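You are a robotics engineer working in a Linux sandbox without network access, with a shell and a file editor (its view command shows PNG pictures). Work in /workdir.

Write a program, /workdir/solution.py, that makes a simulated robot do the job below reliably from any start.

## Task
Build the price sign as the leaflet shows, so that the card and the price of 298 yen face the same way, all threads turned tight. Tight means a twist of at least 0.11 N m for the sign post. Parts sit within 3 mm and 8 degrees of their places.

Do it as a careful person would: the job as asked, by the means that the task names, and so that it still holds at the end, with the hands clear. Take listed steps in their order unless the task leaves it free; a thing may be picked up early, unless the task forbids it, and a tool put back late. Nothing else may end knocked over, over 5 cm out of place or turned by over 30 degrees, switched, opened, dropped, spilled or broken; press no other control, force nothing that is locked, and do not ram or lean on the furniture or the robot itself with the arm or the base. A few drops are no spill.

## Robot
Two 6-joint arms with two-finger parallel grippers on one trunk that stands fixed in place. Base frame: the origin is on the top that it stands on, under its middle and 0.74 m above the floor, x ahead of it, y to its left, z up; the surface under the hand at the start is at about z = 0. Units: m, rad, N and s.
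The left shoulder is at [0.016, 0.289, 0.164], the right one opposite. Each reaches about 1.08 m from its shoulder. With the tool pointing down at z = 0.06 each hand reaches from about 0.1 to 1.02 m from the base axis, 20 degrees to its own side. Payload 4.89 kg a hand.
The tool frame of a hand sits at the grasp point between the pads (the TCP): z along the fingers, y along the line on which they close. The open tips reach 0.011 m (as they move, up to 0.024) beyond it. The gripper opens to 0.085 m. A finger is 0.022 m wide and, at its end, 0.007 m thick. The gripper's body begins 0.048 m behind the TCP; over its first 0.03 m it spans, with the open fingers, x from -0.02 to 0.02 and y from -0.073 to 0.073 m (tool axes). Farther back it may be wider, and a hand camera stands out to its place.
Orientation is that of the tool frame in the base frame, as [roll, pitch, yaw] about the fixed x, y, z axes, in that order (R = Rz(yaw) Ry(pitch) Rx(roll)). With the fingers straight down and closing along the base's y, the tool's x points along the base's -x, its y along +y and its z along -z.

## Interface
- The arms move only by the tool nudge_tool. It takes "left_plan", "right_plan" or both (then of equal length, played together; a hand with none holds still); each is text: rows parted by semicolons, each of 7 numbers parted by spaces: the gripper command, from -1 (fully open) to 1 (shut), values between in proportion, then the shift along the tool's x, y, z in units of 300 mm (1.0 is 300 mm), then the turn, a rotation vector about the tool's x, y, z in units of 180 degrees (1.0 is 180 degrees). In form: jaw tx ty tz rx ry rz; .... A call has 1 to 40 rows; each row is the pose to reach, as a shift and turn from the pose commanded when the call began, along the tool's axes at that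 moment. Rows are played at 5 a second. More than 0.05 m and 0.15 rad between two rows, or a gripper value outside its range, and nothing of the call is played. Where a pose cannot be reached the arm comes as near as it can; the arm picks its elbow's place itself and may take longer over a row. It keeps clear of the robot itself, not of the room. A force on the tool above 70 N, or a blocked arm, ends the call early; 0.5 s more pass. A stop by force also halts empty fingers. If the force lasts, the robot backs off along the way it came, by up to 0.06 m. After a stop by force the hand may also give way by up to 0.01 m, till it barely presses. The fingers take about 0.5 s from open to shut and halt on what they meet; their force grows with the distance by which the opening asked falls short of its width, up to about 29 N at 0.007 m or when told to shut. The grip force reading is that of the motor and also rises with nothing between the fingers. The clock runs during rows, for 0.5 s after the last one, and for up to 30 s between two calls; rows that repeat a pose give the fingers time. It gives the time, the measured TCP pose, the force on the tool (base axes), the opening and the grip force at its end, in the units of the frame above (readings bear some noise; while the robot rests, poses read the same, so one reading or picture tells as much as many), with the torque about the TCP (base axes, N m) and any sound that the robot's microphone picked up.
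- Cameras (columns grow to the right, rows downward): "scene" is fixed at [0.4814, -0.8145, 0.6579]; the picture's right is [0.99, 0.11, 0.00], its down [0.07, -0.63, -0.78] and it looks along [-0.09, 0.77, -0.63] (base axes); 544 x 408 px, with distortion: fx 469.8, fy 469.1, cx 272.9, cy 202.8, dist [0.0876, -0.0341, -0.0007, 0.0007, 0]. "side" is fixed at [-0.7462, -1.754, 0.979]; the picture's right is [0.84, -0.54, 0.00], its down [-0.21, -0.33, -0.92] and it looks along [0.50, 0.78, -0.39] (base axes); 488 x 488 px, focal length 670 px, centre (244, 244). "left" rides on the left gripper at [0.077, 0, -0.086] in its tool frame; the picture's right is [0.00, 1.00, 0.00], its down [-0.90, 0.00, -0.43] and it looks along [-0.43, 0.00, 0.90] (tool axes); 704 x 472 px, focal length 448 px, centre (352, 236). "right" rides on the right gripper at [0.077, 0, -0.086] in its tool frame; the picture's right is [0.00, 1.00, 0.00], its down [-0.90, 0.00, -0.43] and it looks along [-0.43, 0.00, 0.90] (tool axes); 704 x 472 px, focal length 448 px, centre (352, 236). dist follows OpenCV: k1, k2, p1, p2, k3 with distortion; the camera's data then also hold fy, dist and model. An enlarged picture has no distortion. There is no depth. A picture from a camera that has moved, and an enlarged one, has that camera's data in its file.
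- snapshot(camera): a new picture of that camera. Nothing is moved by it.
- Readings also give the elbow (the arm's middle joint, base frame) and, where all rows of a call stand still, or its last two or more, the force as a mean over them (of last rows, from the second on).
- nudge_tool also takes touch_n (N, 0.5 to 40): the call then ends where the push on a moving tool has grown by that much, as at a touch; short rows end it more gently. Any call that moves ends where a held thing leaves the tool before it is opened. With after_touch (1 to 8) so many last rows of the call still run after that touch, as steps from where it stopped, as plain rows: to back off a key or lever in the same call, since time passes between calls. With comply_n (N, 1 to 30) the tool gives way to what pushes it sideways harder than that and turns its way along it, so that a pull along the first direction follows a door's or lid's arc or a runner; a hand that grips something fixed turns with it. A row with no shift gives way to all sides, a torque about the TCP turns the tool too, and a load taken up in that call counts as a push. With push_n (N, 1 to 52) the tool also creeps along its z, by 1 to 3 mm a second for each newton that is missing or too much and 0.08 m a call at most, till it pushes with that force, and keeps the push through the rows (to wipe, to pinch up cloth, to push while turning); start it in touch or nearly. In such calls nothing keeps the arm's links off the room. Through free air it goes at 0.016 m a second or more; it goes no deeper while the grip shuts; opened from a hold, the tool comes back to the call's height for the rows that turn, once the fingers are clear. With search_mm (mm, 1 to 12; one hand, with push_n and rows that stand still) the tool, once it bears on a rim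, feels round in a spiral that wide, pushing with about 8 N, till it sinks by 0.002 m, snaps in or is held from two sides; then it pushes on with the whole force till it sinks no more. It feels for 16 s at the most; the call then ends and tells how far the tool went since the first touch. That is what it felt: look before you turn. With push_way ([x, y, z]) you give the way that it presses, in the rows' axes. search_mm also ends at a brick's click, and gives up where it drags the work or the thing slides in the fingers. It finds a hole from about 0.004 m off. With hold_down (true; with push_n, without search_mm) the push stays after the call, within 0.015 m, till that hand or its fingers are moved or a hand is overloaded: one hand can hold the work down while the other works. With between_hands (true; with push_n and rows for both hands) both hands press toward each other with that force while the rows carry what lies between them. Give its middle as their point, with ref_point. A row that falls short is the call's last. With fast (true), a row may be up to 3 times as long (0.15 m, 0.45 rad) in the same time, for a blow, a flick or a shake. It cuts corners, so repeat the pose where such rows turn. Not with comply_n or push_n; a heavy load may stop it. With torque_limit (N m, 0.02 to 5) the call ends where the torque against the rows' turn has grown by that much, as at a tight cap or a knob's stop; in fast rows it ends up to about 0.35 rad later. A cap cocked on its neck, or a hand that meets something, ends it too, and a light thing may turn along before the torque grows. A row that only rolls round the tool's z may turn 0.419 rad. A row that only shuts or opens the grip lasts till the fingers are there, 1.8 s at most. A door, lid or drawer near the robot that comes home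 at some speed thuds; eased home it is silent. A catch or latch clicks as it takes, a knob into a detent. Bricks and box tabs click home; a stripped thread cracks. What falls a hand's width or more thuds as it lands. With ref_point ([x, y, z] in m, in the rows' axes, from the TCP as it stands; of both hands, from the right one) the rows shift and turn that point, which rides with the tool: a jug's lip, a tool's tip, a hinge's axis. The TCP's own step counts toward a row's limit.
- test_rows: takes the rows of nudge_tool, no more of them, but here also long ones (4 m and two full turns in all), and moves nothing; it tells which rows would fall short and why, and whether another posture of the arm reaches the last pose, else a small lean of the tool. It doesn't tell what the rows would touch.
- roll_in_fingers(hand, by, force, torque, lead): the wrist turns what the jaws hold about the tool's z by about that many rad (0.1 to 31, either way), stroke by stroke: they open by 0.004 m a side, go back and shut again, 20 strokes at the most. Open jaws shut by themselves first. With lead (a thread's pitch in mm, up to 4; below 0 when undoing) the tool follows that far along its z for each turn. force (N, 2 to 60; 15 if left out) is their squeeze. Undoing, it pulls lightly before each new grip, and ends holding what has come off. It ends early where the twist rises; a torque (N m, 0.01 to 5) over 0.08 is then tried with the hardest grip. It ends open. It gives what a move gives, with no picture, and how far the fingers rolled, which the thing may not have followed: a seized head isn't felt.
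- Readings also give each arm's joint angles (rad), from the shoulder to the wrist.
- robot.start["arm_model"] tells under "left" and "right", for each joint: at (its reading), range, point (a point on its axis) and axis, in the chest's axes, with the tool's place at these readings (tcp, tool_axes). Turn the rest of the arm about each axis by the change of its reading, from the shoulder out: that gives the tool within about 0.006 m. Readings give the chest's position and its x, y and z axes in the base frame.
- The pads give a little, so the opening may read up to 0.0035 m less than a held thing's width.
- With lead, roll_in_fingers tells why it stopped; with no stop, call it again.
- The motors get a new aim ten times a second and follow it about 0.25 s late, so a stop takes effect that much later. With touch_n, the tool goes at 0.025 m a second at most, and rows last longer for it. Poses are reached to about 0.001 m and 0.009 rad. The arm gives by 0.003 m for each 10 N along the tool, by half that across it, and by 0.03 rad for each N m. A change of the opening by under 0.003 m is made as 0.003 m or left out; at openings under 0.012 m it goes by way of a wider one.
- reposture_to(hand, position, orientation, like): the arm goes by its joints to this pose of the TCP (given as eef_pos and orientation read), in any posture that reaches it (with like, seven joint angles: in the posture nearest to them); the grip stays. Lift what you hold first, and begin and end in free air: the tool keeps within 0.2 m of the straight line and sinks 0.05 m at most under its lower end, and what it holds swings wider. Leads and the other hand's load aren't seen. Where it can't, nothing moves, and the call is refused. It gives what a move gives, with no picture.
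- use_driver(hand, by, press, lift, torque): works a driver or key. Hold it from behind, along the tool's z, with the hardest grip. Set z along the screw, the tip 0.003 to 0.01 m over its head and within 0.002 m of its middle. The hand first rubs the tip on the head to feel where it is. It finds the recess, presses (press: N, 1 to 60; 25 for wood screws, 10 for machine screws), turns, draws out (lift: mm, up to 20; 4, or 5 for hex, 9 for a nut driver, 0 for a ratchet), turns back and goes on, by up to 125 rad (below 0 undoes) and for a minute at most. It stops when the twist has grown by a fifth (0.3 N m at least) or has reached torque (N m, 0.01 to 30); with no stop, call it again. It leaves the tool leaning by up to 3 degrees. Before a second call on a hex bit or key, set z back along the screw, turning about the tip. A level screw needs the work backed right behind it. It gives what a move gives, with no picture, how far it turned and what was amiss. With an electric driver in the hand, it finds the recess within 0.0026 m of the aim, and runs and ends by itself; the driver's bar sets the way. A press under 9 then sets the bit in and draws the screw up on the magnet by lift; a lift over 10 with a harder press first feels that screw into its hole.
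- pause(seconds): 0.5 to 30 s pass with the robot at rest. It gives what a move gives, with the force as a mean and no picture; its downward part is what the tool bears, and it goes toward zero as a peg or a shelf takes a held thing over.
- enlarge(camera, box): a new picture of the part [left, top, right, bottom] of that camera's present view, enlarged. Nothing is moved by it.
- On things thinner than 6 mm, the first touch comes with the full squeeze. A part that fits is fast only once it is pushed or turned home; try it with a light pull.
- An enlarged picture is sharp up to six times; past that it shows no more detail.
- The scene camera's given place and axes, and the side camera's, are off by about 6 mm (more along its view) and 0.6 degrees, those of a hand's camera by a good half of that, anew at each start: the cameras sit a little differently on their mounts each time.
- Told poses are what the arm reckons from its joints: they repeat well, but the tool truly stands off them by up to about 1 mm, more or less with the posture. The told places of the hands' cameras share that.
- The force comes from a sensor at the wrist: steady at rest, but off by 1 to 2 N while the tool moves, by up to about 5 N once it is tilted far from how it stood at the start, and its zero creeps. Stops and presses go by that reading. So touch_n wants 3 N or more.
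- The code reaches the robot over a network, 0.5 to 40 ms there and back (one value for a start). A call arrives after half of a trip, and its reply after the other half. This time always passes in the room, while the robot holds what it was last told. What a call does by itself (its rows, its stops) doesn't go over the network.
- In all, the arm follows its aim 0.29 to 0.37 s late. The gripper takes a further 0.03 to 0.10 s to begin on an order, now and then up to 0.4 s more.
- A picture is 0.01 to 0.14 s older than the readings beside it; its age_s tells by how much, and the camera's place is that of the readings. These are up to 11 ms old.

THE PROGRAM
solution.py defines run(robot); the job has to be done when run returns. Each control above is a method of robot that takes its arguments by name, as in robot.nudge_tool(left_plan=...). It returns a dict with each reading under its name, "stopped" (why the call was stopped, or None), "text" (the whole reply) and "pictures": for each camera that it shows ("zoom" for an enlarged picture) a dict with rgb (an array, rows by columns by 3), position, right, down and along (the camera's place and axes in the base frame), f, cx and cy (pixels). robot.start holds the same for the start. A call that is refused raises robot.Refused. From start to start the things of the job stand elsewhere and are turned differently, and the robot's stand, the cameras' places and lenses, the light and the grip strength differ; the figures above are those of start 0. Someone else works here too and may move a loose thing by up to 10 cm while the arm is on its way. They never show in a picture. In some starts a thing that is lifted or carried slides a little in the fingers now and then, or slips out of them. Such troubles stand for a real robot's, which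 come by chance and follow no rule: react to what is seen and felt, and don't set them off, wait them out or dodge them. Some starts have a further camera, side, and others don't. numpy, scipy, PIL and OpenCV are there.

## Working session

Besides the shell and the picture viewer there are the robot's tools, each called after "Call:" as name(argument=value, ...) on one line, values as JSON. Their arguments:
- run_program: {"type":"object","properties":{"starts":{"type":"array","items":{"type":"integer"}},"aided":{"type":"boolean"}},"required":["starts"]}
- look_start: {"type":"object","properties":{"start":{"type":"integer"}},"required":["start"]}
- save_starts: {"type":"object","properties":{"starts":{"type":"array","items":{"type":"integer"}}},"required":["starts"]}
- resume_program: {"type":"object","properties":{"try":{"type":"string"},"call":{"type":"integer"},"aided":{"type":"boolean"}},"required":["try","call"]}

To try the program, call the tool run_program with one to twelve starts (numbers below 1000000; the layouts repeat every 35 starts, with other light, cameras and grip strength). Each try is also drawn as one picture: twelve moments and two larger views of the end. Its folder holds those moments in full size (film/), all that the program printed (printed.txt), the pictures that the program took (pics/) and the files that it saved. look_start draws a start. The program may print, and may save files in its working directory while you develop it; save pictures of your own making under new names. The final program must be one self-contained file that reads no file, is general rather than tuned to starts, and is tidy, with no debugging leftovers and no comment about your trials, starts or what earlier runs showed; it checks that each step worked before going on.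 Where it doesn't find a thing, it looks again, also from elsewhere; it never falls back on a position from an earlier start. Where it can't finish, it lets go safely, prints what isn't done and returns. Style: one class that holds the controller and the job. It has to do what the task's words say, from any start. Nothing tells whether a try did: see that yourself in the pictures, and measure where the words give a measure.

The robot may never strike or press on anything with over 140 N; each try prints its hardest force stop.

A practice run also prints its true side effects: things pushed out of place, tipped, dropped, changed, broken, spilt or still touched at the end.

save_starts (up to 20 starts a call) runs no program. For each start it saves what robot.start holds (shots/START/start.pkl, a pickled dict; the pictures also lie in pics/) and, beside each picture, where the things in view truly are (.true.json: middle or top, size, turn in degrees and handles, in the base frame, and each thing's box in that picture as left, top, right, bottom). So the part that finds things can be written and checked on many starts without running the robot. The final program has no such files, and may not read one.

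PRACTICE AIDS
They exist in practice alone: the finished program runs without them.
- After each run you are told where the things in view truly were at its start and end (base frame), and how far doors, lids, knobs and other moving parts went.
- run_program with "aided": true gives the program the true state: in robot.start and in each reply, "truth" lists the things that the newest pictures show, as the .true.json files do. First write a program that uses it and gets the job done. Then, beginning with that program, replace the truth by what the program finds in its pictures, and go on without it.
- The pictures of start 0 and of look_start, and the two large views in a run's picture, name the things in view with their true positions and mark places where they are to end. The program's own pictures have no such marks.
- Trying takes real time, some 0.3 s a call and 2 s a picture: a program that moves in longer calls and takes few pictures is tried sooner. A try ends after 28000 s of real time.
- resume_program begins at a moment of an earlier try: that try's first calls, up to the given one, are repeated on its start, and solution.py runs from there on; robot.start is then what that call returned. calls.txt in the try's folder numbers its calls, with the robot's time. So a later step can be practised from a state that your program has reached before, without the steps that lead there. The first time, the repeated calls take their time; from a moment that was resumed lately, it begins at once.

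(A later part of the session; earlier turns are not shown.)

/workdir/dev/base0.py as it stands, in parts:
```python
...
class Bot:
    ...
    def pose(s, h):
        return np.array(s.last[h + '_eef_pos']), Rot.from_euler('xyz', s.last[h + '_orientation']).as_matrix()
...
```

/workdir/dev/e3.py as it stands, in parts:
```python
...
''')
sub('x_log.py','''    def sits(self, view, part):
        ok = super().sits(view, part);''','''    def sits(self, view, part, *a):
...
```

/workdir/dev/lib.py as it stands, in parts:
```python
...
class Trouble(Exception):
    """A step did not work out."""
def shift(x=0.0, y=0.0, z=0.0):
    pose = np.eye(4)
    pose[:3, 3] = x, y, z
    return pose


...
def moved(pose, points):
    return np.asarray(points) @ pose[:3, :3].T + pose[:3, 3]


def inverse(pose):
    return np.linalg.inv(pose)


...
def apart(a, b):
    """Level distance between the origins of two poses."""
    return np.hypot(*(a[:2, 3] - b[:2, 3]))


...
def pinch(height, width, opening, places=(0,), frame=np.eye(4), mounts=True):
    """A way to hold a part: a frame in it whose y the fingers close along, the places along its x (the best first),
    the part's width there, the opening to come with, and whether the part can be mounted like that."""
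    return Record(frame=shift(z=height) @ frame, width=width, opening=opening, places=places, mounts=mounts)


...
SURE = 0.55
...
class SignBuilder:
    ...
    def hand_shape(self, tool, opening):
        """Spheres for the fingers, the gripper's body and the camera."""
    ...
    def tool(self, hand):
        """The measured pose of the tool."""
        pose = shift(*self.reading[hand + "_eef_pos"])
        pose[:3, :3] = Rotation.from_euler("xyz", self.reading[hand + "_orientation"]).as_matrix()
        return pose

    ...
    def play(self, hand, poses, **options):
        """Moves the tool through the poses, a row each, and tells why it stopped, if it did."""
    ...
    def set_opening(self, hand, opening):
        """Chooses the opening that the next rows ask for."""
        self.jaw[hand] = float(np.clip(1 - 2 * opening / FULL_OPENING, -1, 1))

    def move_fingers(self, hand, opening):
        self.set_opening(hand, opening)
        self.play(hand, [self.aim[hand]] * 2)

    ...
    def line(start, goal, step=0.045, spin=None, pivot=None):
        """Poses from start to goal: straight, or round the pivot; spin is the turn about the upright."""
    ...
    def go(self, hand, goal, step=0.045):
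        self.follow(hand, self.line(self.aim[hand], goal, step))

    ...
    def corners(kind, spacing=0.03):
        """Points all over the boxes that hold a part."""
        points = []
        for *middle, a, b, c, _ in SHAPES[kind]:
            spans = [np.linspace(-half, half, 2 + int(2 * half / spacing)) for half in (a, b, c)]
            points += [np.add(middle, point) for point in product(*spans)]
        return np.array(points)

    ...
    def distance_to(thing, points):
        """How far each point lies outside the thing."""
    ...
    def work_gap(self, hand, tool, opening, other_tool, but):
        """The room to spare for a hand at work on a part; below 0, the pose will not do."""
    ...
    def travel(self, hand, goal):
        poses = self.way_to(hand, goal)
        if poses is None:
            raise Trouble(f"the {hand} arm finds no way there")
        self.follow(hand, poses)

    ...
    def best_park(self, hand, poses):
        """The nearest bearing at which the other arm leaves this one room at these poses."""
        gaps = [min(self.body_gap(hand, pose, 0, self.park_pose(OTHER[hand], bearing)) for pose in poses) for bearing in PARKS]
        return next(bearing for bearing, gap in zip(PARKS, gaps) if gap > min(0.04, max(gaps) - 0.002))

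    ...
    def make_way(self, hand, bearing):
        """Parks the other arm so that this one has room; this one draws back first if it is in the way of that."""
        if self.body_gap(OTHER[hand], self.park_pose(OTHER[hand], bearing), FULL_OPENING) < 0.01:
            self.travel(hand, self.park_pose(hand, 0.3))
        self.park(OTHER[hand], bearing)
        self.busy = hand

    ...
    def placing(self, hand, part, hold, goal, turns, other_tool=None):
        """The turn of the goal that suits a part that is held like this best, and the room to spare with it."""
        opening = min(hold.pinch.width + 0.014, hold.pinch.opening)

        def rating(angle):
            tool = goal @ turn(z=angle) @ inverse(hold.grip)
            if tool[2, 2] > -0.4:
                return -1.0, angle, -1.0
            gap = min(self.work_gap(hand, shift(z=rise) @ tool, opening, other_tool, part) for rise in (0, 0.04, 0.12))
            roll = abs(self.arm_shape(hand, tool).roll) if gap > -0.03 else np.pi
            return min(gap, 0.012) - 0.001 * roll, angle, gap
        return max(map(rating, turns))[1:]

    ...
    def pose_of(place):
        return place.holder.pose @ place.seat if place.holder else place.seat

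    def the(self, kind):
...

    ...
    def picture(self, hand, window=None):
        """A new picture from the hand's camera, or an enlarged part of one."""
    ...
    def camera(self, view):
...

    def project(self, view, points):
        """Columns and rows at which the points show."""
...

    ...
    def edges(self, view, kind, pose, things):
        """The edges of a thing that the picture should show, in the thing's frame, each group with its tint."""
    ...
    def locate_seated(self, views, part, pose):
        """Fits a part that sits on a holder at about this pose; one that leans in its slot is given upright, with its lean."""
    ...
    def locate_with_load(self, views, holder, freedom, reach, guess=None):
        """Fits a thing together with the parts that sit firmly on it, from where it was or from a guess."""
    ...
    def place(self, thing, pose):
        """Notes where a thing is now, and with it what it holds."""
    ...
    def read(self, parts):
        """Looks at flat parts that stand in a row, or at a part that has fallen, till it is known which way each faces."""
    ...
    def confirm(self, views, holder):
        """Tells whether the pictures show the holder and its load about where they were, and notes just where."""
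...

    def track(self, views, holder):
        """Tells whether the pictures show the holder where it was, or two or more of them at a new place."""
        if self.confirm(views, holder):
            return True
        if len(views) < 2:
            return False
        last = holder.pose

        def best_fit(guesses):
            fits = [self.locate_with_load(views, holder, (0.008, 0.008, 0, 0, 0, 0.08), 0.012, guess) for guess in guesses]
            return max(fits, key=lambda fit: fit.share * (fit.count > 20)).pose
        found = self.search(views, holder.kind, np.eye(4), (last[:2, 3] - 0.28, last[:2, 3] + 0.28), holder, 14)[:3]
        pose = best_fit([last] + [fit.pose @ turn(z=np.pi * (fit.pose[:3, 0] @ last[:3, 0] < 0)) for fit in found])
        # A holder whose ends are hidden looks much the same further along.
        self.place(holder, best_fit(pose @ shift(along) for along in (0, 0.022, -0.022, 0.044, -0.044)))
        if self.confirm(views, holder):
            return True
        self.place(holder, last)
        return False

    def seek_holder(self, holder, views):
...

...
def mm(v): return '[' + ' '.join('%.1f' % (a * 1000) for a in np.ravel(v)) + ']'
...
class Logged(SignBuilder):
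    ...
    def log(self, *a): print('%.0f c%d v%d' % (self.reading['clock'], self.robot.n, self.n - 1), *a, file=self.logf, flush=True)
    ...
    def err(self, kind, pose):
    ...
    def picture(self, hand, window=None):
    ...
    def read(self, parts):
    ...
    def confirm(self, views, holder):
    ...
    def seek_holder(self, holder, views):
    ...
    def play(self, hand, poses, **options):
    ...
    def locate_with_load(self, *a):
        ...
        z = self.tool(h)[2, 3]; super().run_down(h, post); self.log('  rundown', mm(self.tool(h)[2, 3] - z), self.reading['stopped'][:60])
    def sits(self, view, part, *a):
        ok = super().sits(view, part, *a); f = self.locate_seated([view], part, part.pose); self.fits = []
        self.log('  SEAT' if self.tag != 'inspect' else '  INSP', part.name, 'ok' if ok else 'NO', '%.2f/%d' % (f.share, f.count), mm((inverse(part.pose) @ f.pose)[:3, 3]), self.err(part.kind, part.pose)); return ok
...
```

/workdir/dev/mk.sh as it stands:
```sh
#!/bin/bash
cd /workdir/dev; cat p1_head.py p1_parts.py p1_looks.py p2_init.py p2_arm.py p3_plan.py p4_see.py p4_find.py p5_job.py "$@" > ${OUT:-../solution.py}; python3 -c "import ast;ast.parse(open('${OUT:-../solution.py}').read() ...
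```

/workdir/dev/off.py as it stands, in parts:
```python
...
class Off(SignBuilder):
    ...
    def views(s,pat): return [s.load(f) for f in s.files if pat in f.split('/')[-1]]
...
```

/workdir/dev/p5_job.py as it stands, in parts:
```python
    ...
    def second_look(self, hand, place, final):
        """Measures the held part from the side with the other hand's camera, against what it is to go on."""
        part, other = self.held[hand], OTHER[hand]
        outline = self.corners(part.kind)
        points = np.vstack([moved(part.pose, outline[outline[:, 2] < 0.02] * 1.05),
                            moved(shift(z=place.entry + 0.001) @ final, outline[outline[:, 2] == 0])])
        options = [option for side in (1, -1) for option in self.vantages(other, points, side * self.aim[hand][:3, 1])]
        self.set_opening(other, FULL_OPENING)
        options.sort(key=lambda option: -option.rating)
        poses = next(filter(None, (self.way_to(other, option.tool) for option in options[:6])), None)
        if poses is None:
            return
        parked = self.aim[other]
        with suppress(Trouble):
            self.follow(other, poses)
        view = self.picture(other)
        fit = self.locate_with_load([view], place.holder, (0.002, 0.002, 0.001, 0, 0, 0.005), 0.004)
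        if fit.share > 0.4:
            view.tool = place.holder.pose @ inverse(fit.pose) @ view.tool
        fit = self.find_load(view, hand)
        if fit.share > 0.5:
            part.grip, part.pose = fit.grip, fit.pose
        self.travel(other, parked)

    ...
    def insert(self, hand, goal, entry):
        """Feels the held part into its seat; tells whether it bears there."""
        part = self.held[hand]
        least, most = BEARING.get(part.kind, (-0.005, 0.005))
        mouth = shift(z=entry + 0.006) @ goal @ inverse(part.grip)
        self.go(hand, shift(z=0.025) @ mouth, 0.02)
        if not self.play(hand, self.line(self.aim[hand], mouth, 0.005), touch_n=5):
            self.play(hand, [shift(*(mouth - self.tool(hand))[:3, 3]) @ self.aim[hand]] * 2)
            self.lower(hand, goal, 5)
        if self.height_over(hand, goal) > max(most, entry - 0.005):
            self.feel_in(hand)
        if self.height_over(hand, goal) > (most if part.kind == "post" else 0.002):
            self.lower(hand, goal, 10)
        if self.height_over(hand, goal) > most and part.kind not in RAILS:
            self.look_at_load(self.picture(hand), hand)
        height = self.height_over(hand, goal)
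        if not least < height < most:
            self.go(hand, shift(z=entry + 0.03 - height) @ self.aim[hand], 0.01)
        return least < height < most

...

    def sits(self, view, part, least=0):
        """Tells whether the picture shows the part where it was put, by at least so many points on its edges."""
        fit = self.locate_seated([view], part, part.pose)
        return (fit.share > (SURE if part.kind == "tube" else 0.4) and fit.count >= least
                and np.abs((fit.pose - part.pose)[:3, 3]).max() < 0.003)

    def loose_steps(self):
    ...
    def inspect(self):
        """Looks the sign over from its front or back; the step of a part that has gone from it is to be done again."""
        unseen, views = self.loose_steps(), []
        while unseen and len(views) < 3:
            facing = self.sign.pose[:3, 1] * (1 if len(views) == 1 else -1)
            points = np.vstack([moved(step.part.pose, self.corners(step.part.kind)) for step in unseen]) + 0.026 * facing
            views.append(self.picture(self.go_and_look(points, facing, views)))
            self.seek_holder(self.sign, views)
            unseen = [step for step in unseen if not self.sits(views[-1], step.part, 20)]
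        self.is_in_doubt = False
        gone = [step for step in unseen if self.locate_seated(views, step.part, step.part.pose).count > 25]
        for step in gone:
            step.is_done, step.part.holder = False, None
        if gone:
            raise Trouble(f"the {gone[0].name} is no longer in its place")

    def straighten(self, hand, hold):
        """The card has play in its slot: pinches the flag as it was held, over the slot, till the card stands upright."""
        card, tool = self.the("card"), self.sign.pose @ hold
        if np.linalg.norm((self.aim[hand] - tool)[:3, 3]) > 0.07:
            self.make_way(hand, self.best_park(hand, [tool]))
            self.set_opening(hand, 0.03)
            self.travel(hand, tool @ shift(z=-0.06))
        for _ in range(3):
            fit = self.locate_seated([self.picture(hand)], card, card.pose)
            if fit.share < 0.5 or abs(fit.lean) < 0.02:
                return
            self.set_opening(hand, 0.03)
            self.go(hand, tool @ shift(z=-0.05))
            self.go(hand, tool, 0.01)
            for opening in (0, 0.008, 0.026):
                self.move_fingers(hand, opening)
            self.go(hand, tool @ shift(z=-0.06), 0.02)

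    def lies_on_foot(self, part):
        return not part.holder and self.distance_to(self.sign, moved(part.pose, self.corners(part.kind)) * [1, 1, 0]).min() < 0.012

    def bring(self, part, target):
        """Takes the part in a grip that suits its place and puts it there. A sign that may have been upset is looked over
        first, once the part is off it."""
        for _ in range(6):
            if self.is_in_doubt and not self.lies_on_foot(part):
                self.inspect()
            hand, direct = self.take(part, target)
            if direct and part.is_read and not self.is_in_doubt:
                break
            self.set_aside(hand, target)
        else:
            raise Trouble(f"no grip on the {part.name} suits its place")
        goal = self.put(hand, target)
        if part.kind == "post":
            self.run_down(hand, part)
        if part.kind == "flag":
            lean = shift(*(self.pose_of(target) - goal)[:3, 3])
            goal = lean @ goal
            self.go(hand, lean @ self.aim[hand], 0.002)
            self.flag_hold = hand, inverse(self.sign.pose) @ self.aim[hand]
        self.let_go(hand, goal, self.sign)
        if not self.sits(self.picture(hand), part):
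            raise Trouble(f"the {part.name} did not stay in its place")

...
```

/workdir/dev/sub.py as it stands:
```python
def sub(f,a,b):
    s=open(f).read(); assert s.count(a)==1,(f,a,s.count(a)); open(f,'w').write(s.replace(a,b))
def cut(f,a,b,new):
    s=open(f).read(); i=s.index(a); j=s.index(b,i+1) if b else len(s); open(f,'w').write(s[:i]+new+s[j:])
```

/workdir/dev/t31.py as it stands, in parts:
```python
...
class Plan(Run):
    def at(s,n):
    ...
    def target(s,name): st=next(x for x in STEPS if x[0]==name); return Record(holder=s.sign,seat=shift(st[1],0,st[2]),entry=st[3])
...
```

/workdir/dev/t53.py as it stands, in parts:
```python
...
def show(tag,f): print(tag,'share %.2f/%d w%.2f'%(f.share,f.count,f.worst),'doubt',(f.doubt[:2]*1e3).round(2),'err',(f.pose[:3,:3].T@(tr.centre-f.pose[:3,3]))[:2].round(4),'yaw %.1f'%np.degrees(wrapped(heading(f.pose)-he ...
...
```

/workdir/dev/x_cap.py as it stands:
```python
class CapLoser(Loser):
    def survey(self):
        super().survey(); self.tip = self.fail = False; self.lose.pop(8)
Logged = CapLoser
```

```bash
cd /workdir/dev; cat > t66.py <<'E'
from t31 import *
r=Plan('047_start361'); v=r.at(55); p=r.part; h=v.p['busy']; print(h,p.name)
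T=r.target('tile yen'); goal=r.pose_of(T); tool=goal@inverse(p.grip); print('tool',tool[:3,3]*1e3,tool[:3,2],tool[:3,0], 'aim',r.aim[h][:3,3]*1e3)
print([ (t.name,t.pose[:3,3]*1e3) for t in r.things if t.kind=='post'])
for rise in np.arange(0,0.13,0.01):
    t=shift(z=rise)@tool; s=r.hand_shape(t,0.019); post=min([x for x in r.things if x.kind=='post'],key=lambda x:apart(x.pose,t))
    d=r.distance_to(post,s[:,:3])-s[:,3]; s2=r.hand_shape(t,0.005); d2=r.distance_to(post,s2[:,:3])-s2[:,3]
    print('%.2f work %.1f open: %.1f sphere %d shut: %.1f'%(rise,1e3*r.work_gap(h,t,0.019,None,p),d.min()*1e3,d.argmin(),d2.min()*1e3))
im=r.show(v,[],k=2); s=r.hand_shape(r.aim[h],0.005)
for c in s:
    u=r.project(v,c[None,:3])[0]; z=moved(inverse(r.camera(v)),c[:3])[2]; cv2.circle(im,(int(u[0]*2),int(u[1]*2)),int(2*c[3]*v.f/z),(0,255,0),1)
cv2.imwrite('m1.png',cv2.resize(im[100:500,450:1150],None,fx=2,fy=2))
E
rm -f m1.png; python3 t66.py
```

```text
left tile yen
tool [359.48 -63.34  98.39] [ 0.    0.89 -0.45] [0.   0.45 0.89] aim [357.3 -65.3 164.9]
[('post', array([359.77, 116.28,  10.  ])), ('post', array([359.43, -93.72,  10.  ]))]
0.00 work 0.2 open: 3.2 sphere 20 shut: -2.0
0.01 work 0.2 open: 3.2 sphere 20 shut: -2.0
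0.02 work 0.2 open: 3.2 sphere 20 shut: -2.0
0.03 work 0.2 open: 3.2 sphere 20 shut: -2.0
0.04 work 1.0 open: 4.0 sphere 14 shut: -2.0
0.05 work 1.0 open: 4.0 sphere 14 shut: -2.0
0.06 work 2.4 open: 5.4 sphere 14 shut: -0.0
0.07 work 7.8 open: 10.8 sphere 14 shut: 6.7
0.08 work 15.4 open: 18.4 sphere 14 shut: 15.3
0.09 work 19.7 open: 27.0 sphere 14 shut: 24.6
0.10 work 15.9 open: 36.1 sphere 14 shut: 34.2
0.11 work 12.9 open: 44.6 sphere 12 shut: 43.3
0.12 work 10.8 open: 53.3 sphere 2 shut: 52.3
```

View /workdir/dev/m1.png

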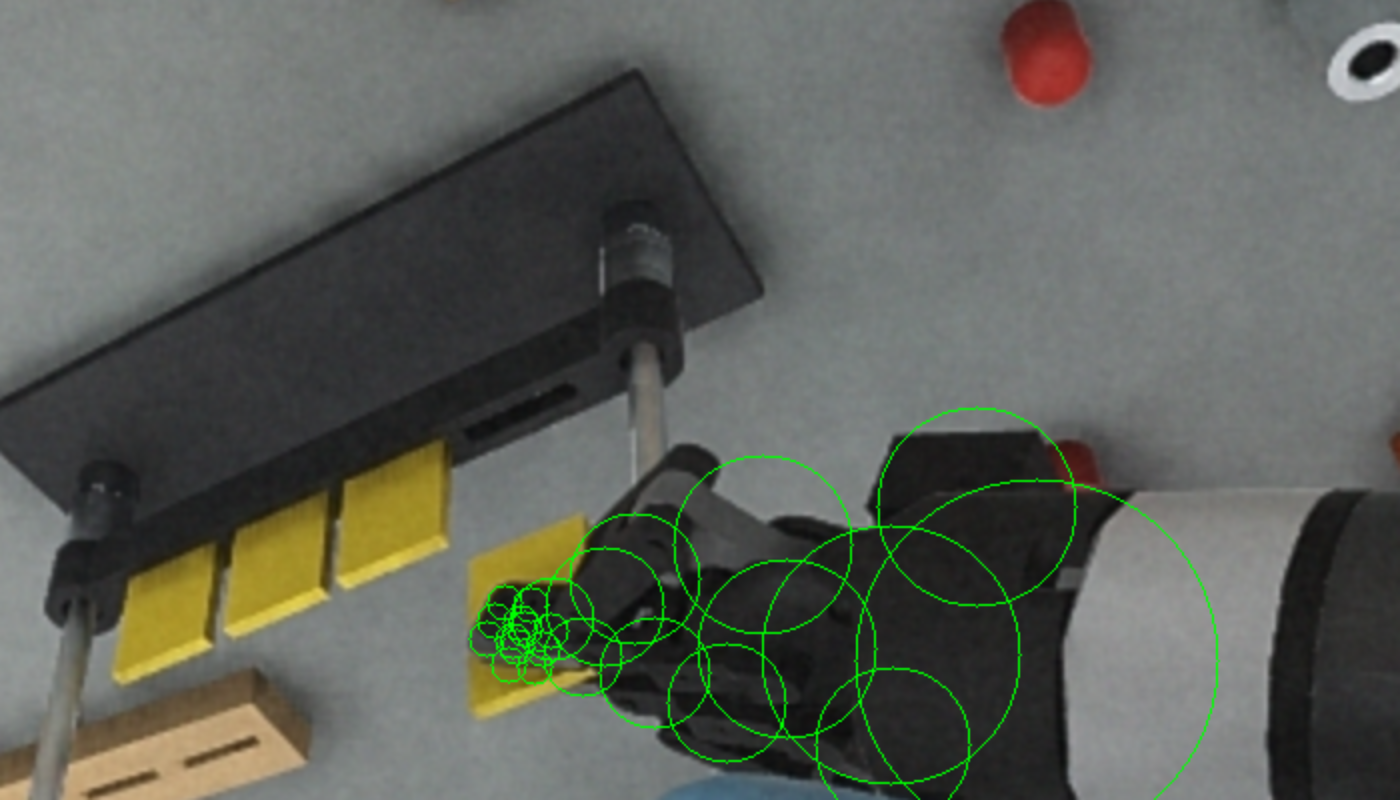

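```bash
cd /workdir/dev; cp p5_job.py bak/p5_before_e6.py; python3 - <<'E'
from sub import *
sub('p3_plan.py','''        opening = min(hold.pinch.width + 0.014, hold.pinch.opening)

''','''        # Fingers that are shut on a tile do not pass on either side of a post, as open ones would.
        openings = [min(hold.pinch.width + 0.014, hold.pinch.opening)] + [hold.pinch.width] * (part.kind == "tile")

''')
sub('p3_plan.py','''            gap = min(self.work_gap(hand, shift(z=rise) @ tool, opening, other_tool, part) for rise in (0, 0.04, 0.12))
''','''            gap = min(self.work_gap(hand, shift(z=rise) @ tool, opening, other_tool, part)
                      for rise, opening in product((0, 0.04, 0.12), openings))
''')
sub('p5_job.py','''        self.go(hand, shift(z=0.025) @ mouth, 0.02)
''','''        self.go(hand, shift(z=0.04) @ mouth, 0.02)
''')
sub('p5_job.py','''        fit = self.locate_with_load([view], place.holder, (0.002, 0.002, 0.001, 0, 0, 0.005), 0.004)
        if fit.share > 0.4:
            view.tool = place.holder.pose @ inverse(fit.pose) @ view.tool
''','''        self.align(view, place.holder, 0.4)
''')
sub('p4_find.py','''    def track(self, views, holder):
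''','''    def align(self, view, holder, least_share):
        """Corrects the place that a picture was taken from by a holder whose own is known; tells whether it shows there."""
        fit = self.locate_with_load([view], holder, (0.002, 0.002, 0.001, 0, 0, 0.005), 0.004)
        if fit.share > least_share:
            view.tool = holder.pose @ inverse(fit.pose) @ view.tool
        return fit.share > least_share

    def track(self, views, holder):
''')
sub('p5_job.py','''    def sits(self, view, part, least=0):
        """Tells whether the picture shows the part where it was put, by at least so many points on its edges."""
        fit = self.locate_seated([view], part, part.pose)
        return (fit.share > (SURE if part.kind == "tube" else 0.4) and fit.count >= least
                and np.abs((fit.pose - part.pose)[:3, 3]).max() < 0.003)
''','''    def sits(self, views, part, least=0):
        """Tells whether the pictures show the part where it was put; None if fewer points of its edges are in their sight."""
        fit = self.locate_seated(views, part, part.pose)
        is_there = fit.share > (SURE if part.kind == "tube" else 0.4) and np.abs((fit.pose - part.pose)[:3, 3]).max() < 0.003
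        return bool(is_there) if fit.count >= least else None
''')
sub('p5_job.py','''            self.seek_holder(self.sign, views)
            unseen = [step for step in unseen if not self.sits(views[-1], step.part, 20)]
        self.is_in_doubt = False
        gone = [step for step in unseen if self.locate_seated(views, step.part, step.part.pose).count > 25]
''','''            if not self.align(views[-1], self.sign, 0.65):
                self.seek_holder(self.sign, views[-1:])
                self.align(views[-1], self.sign, 0.4)
            unseen = [step for step in unseen if not self.sits(views[-1:], step.part, 20)]
        self.is_in_doubt = False
        gone = [step for step in unseen if self.sits(views, step.part, 25) is False]
''')
sub('p5_job.py','if not self.sits(self.picture(hand), part):','if not self.sits([self.picture(hand)], part):')
sub('x_log.py','''    def sits(self, view, part, *a):
        ok = super().sits(view, part, *a); f = self.locate_seated([view], part, part.pose); self.fits = []''','''    def align(self, view, holder, least):
        was = view.tool; ok = super().align(view, holder, least); f = self.last; self.fits = []
        if self.tag == 'inspect': self.log('  align', 'ok' if ok else 'NO', '%.2f/%d' % (f.share, f.count), mm((inverse(holder.pose) @ f.pose)[:3, 3]), self.err(holder.kind, holder.pose))
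        return ok
    def sits(self, views, part, *a):
        ok = super().sits(views, part, *a); f = self.locate_seated(views, part, part.pose); self.fits = []''')
E
OUT=lib.py ./mk.sh x_log.py
cat > t67.py <<'E'
from t31 import *
for run in sorted(glob.glob('/workdir/runs/04[467]_*'))[int(sys.argv[1])::2]:
    r=Plan(run); out=[]
    for n in [int(f.split('/v')[-1][:3]) for f in r.files if '_inspect' in f]:
        v=r.at(n); r.opening=lambda h:0.085
        foot=[t for t in v.truth if t.kind=='foot']
        f=r.locate_with_load([v],r.sign,(0.002,0.002,0.001,0,0,0.005),0.004); r.align(v,r.sign,0.65)
        parts=[t for t in r.things if t.holder is r.sign and t.kind not in ('post','black rail')]
        if any(t.kind=='red rail' for t in parts): parts=[t for t in parts if t.kind not in ('tile','tube')]
        wrong=[]
        for p in parts:
            c=moved(p.pose,[0,0,r.corners(p.kind)[:,2].max()/2]); d=min([np.linalg.norm(t.centre-c) for t in v.truth if t.name==p.name],default=1)
            s=r.sits([v],p,20)
            if s is not bool(d<0.007): wrong.append('%s %s %.0f'%(p.name,s,d*1e3))
        out.append('v%d %.2f %s'%(n,f.share,wrong or ''))
    print(run[-12:],' | '.join(out))
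E
(OMP_NUM_THREADS=1 python3 t67.py 0 & OMP_NUM_THREADS=1 python3 t67.py 1; wait) 2>&1 | tail -20
```

```text
044_start351 v95 0.80  | v96 0.78  | v97 0.78  | v102 0.97  | v110 0.99  | v142 0.91 ['cap None 2', 'cap None 189'] | v143 0.90 ['cap None 188']
044_start359 v67 1.00  | v68 0.99 ['tube None 1', 'tile 8 True 205'] | v95 0.88 ['cap None 0', 'cap None 210'] | v96 0.99 ['cap None 210']
046_start204 v66 0.73  | v67 0.69  | v68 0.77  | v71 0.89  | v80 0.85  | v89 0.90  | v117 0.79  | v118 0.71 ['cap None 1'] | v119 0.83  | v122 0.98  | v132 0.97 
046_start356 v64 0.60  | v65 0.71  | v66 0.71  | v70 0.74  | v80 0.82  | v106 0.75  | v107 0.68  | v108 0.78  | v111 0.92  | v121 0.87 
047_start356 v43 0.70  | v45 0.55  | v68 0.79  | v70 0.85  | v99 0.75  | v100 0.81  | v101 0.79  | v104 0.94  | v129 0.88 
047_start361 v51 0.87  | v63 0.87  | v77 0.84  | v84 0.84  | v113 0.78  | v114 0.73 ['cap None 1'] | v115 0.84  | v119 0.95  | v135 0.96 
044_start204 v69 1.00  | v78 0.98  | v103 1.00  | v118 0.80  | v119 0.76  | v120 0.74  | v123 1.00  | v132 1.00  | v158 0.88 ['cap None 209', 'cap None 1'] | v159 0.96 ['cap None 209']
044_start356 v64 1.00  | v75 0.77  | v76 0.66  | v77 0.79  | v84 0.99  | v114 0.96  | v124 1.00  | v153 0.89 ['cap None 201', 'cap None 3']
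044_start360 v66 1.00  | v67 1.00 ['tube None 1', 'tile yen None 0'] | v68 0.99 ['tube None 1'] | v75 0.99  | v83 0.99  | v104 0.94 ['cap None 1'] | v107 0.83 ['cap None 2'] | v108 0.00 ['red rail None 2', 'cap None 3', 'card None 4'] | v109 0.00 ['red rail None 2', 'cap None 3', 'card None 4']
046_start351 v74 0.59 ['tile 9 True 9'] | v75 0.63 ['tile 9 True 10'] | v76 0.73 ['tile 9 True 10'] | v82 0.79 ['tile 9 True 9'] | v97 0.91  | v125 0.84  | v126 0.77 ['cap None 1'] | v127 0.84  | v130 0.93  | v135 0.94 
046_start359 v80 0.91  | v81 0.91  | v82 0.90  | v87 0.88  | v96 0.79  | v122 0.81  | v123 0.71 ['cap None 1'] | v124 0.83  | v131 0.98  | v137 0.99 
047_start360 v58 0.86  | v71 0.77  | v73 0.90  | v96 0.81  | v98 0.83  | v102 0.99  | v104 0.96  | v109 0.93  | v127 0.89  | v129 0.97  | v173 0.98  | v175 0.95 
```

```bash
cd /workdir/dev; cat > t68.py <<'E'
from t31 import *
for run in sorted(glob.glob('/workdir/runs/0[234]*_*')):
    if not glob.glob(run+'/v*_straight.pkl'): continue
    r=Plan(run); out=[]
    for n in [int(f.split('/v')[-1][:3]) for f in r.files if '_straight' in f]:
        v=r.at(n); card=r.the('card')
        tr={t.name:t for t in v.truth}
        if 'foot' not in tr: continue
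        e=lambda:(r.sign.pose[:3,:3].T@(tr['foot'].centre-r.sign.pose[:3,3]))[1]*1e3
        f=r.locate_seated([v],card,card.pose); e0=e(); ok=r.confirm([v],r.sign); g=r.locate_seated([v],card,card.pose)
        fl=(r.sign.pose[:3,:3].T@(tr['flag'].centre-tr['foot'].centre))[1]*1e3 if 'flag' in tr else np.nan
        out.append('flag%.1f lean%.0f>%.0f e%.1f>%.1f%s'%(fl,f.lean*1e3,g.lean*1e3,e0,e(),'' if ok else '!'))
    print(run[-12:],' | '.join(out))
E
OMP_NUM_THREADS=1 timeout 550 python3 t68.py 2>&1 | tail -50
```

```text
/025_start11 flag0.0 lean-28>-28 e-0.4>-0.4 | flag1.0 lean-27>-27 e-0.4>-0.4 | flag1.0 lean-29>-29 e-0.4>-0.5
/025_start21 flag1.0 lean-19>-19 e-0.4>-0.7
/025_start23 flag-1.0 lean-4>-4 e0.1>-0.4
/025_start29 flag-6.0 lean63>60 e-0.5>-0.2 | flag0.0 lean4>4 e-0.5>-0.4
/025_start33 flag0.0 lean-19>3 e-0.4>-0.1
s/025_start6 flag-6.0 lean51>57 e-0.3>-0.6 | flag-1.0 lean10>13 e-0.3>-0.6
s/026_start2 flag0.0 lean7>7 e0.1>-0.2
/026_start34 flag-5.0 lean49>51 e0.8>0.6 | flag0.0 lean-6>4 e0.8>0.5
s/026_start4 flag-5.0 lean51>49 e-0.5>-0.4 | flag3.0 lean-29>-29 e-0.5>-0.4 | flag-1.0 lean15>14 e-0.5>-0.3
s/026_start7 flag0.0 lean6>6 e-0.4>-0.4
s/026_start9 flag-6.0 lean59>59 e0.4>0.4 | flag-2.0 lean14>16 e0.4>0.3
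/027_start10 flag-0.0 lean-3>-9 e-0.2>-0.0
/027_start16 flag-1.0 lean10>6 e-0.1>0.2
/027_start30 flag1.0 lean8>7 e-0.9>-0.1
s/027_start5 flag-1.0 lean6>7 e0.3>0.2
s/027_start8 flag6.0 lean-59>-62 e0.2>0.4 | flag2.0 lean-16>-16 e0.2>0.1
029_start142 flag1.0 lean-7>-7 e0.2>0.4
029_start146 flag-1.0 lean6>4 e-0.0>0.1
029_start153 flag0.0 lean10>10 e-0.2>0.1
029_start160 flag-0.0 lean17>15 e-0.1>0.2
029_start165 flag4.0 lean-44>-44 e-0.1>-0.1 | flag0.0 lean-2>-2 e-0.1>-0.3
029_start172 flag-1.0 lean-7>-7 e-0.0>0.1
041_start356 flag-0.0 lean16>16 e0.5>0.4
041_start358 flag-6.0 lean63>58 e0.0>0.5 | flag0.0 lean-0>-1 e0.0>0.1
041_start359 flag0.0 lean-7>-8 e0.1>-0.1
044_start204 flag1.0 lean19>-13 e-0.7>-0.1
044_start351 flag1.0 lean-4>-5 e-0.5>-0.2
044_start356 flag1.0 lean-8>-13 e-0.8>-0.7
044_start359 flag-6.0 lean60>56 e-0.3>-0.0 | flag1.0 lean-6>-11 e-0.3>-0.2
046_start204 flag0.0 lean27>27 e-0.2>-0.4 | flag0.0 lean26>22 e-0.2>-0.2 | flag0.0 lean22>2 e-0.2>-0.3
046_start351 flag0.0 lean11>9 e-0.2>0.0
046_start356 flag1.0 lean4>3 e-1.0>-0.7
046_start359 flag1.0 lean-4>-11 e-0.1>0.0
047_start356 flag1.0 lean-25>-8 e-1.0>-1.2 | flag1.0 lean-0>1 e-1.0>-1.3
047_start360 flag6.0 lean-49>-49 e-1.2>-1.2 | flag-0.0 lean8>7 e-1.2>-1.2 | flag5.9 lean-64>-72 e-2.5>-1.7 | flag5.9 lean-64>-72 e-2.5>-1.7 | flag5.9 lean-64>-73 e-2.5>-1.6
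047_start361 flag0.0 lean-5>-6 e-0.1>-0.0
```

```bash
cd /workdir/dev; python3 - <<'E'
from sub import *
s=open('p5_job.py').read(); a=s.index('    def straighten('); b=s.index('    def lies_on_foot(')
s=s[:a]+'''    def straighten(self, hand, hold):
        """The card has play in its slot: pinches the flag as it was held, over the slot, till the card stands upright."""
        card, tool, against = self.the("card"), self.sign.pose @ hold, 0.0
        if np.linalg.norm((self.aim[hand] - tool)[:3, 3]) > 0.07:
            self.make_way(hand, self.best_park(hand, [tool]))
            self.set_opening(hand, 0.03)
            self.travel(hand, tool @ shift(z=-0.06))
        for pinches in range(5):
            views = [self.picture(hand)]
            self.confirm(views, self.sign)
            fit = self.locate_seated(views, card, card.pose)
            if fit.share < 0.5 or abs(fit.lean) < 0.02 + 0.004 * pinches:
                return
            against += 0.025 * fit.lean * (pinches > 0)
            tool = shift(*against * card.pose[:3, 1]) @ self.sign.pose @ hold
            self.set_opening(hand, 0.03)
            self.go(hand, tool @ shift(z=-0.05))
            if self.play(hand, self.line(self.aim[hand], tool, 0.005) + [tool], touch_n=8):
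                raise Trouble("the fingers met something on their way to the flag")
            for opening in (0, 0.008, 0.026):
                self.move_fingers(hand, opening)
            self.go(hand, tool @ shift(z=-0.06), 0.02)
        raise Trouble("the card does not stay upright")

'''+s[b:]
open('p5_job.py','w').write(s)
E
grep -n "SEEKHOLDER" x_log.py; OUT=lib.py ./mk.sh x_log.py; (timeout 550 python3 dry.py 0 $(seq 0 2 22) > d1.txt 2>&1 & timeout 550 python3 dry.py 0 $(seq 1 2 23) > d2.txt 2>&1; wait); cat d1.txt d2.txt | cut -c1-170
```

```text
79:        self.log('SEEKHOLDER', holder.name); self.tagged('holder', super().seek_holder, holder, views)
0 ok cpu 27 flag:lB0
2 ok cpu 24 cap:lB0
4 ok cpu 26 tile 2:rB12; tile 9:rB0; tile 8:rB24
6 ok cpu 26 black rail:rB0
8 ok cpu 31 black rail:rB0; cap:lB0; flag:lB0
10 ok cpu 26 
12 ok cpu 27 cap:lB0
14 ok cpu 28 tile yen:rB0; red rail:lB0
16 ok cpu 26 red rail:lB0
18 ok cpu 28 
20 ok cpu 26 cap:lB0
22 ok cpu 30 tile yen:l36 ASIDE
1 ok cpu 25 tile 2:rB12; tile 9:rB0; tile 8:rB24 gap -0.006 up-other
3 ok cpu 33 tile 8:rB0; tile yen:rB12 ASIDE; tile yen:rB0; flag:lB0
5 ok cpu 23 black rail:l54 ASIDE
7 ok cpu 23 
9 ok cpu 28 black rail:rB0; cap:lB0
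11 ok cpu 32 tile yen:rB12 ASIDE; tile yen:rB0; cap:lB0
13 ok cpu 28 flag:lB0
15 ok cpu 27 black rail:rB0; cap:lB12
17 ok cpu 32 tile 2:rB0; red rail:l0 ASIDE
19 ok cpu 24 flag:lB0
21 ok cpu 31 flag:r36 ASIDE gap -0.008 at-self
23 ok cpu 26 tile 2:rB0; tile 9:rB0; red rail:lB0
```

```bash
cd /workdir/dev; (timeout 550 python3 dry.py 0 $(seq 24 2 34) > d3.txt 2>&1 & timeout 550 python3 dry.py 0 $(seq 25 2 33) > d4.txt 2>&1; wait); cat d3.txt d4.txt | cut -c1-170; echo; cat dryd_0.txt | grep -E "^(1|21|22) " | cut -c1-170; ./mk.sh x_log.py x_lose.py x_cap.py
```

```text
24 ok cpu 27 red rail:lB0 ASIDE
26 ok cpu 28 black rail:rB0
28 ok cpu 28 
30 ok cpu 28 black rail:rB0
32 ok cpu 25 
34 ok cpu 28 tile 2:rB0; tile 8:rB12; cap:l0 gap 0.001 up-red rail; cap:lB0
25 ok cpu 24 
27 ok cpu 29 cap:lB12
29 ok cpu 29 cap:lB0; cap:lB12
31 ok cpu 29 cap:lB0
33 ok cpu 30 tile 2:rB0; tile 8:rB0; tile yen:rB24 ASIDE; tile yen:rB0
```

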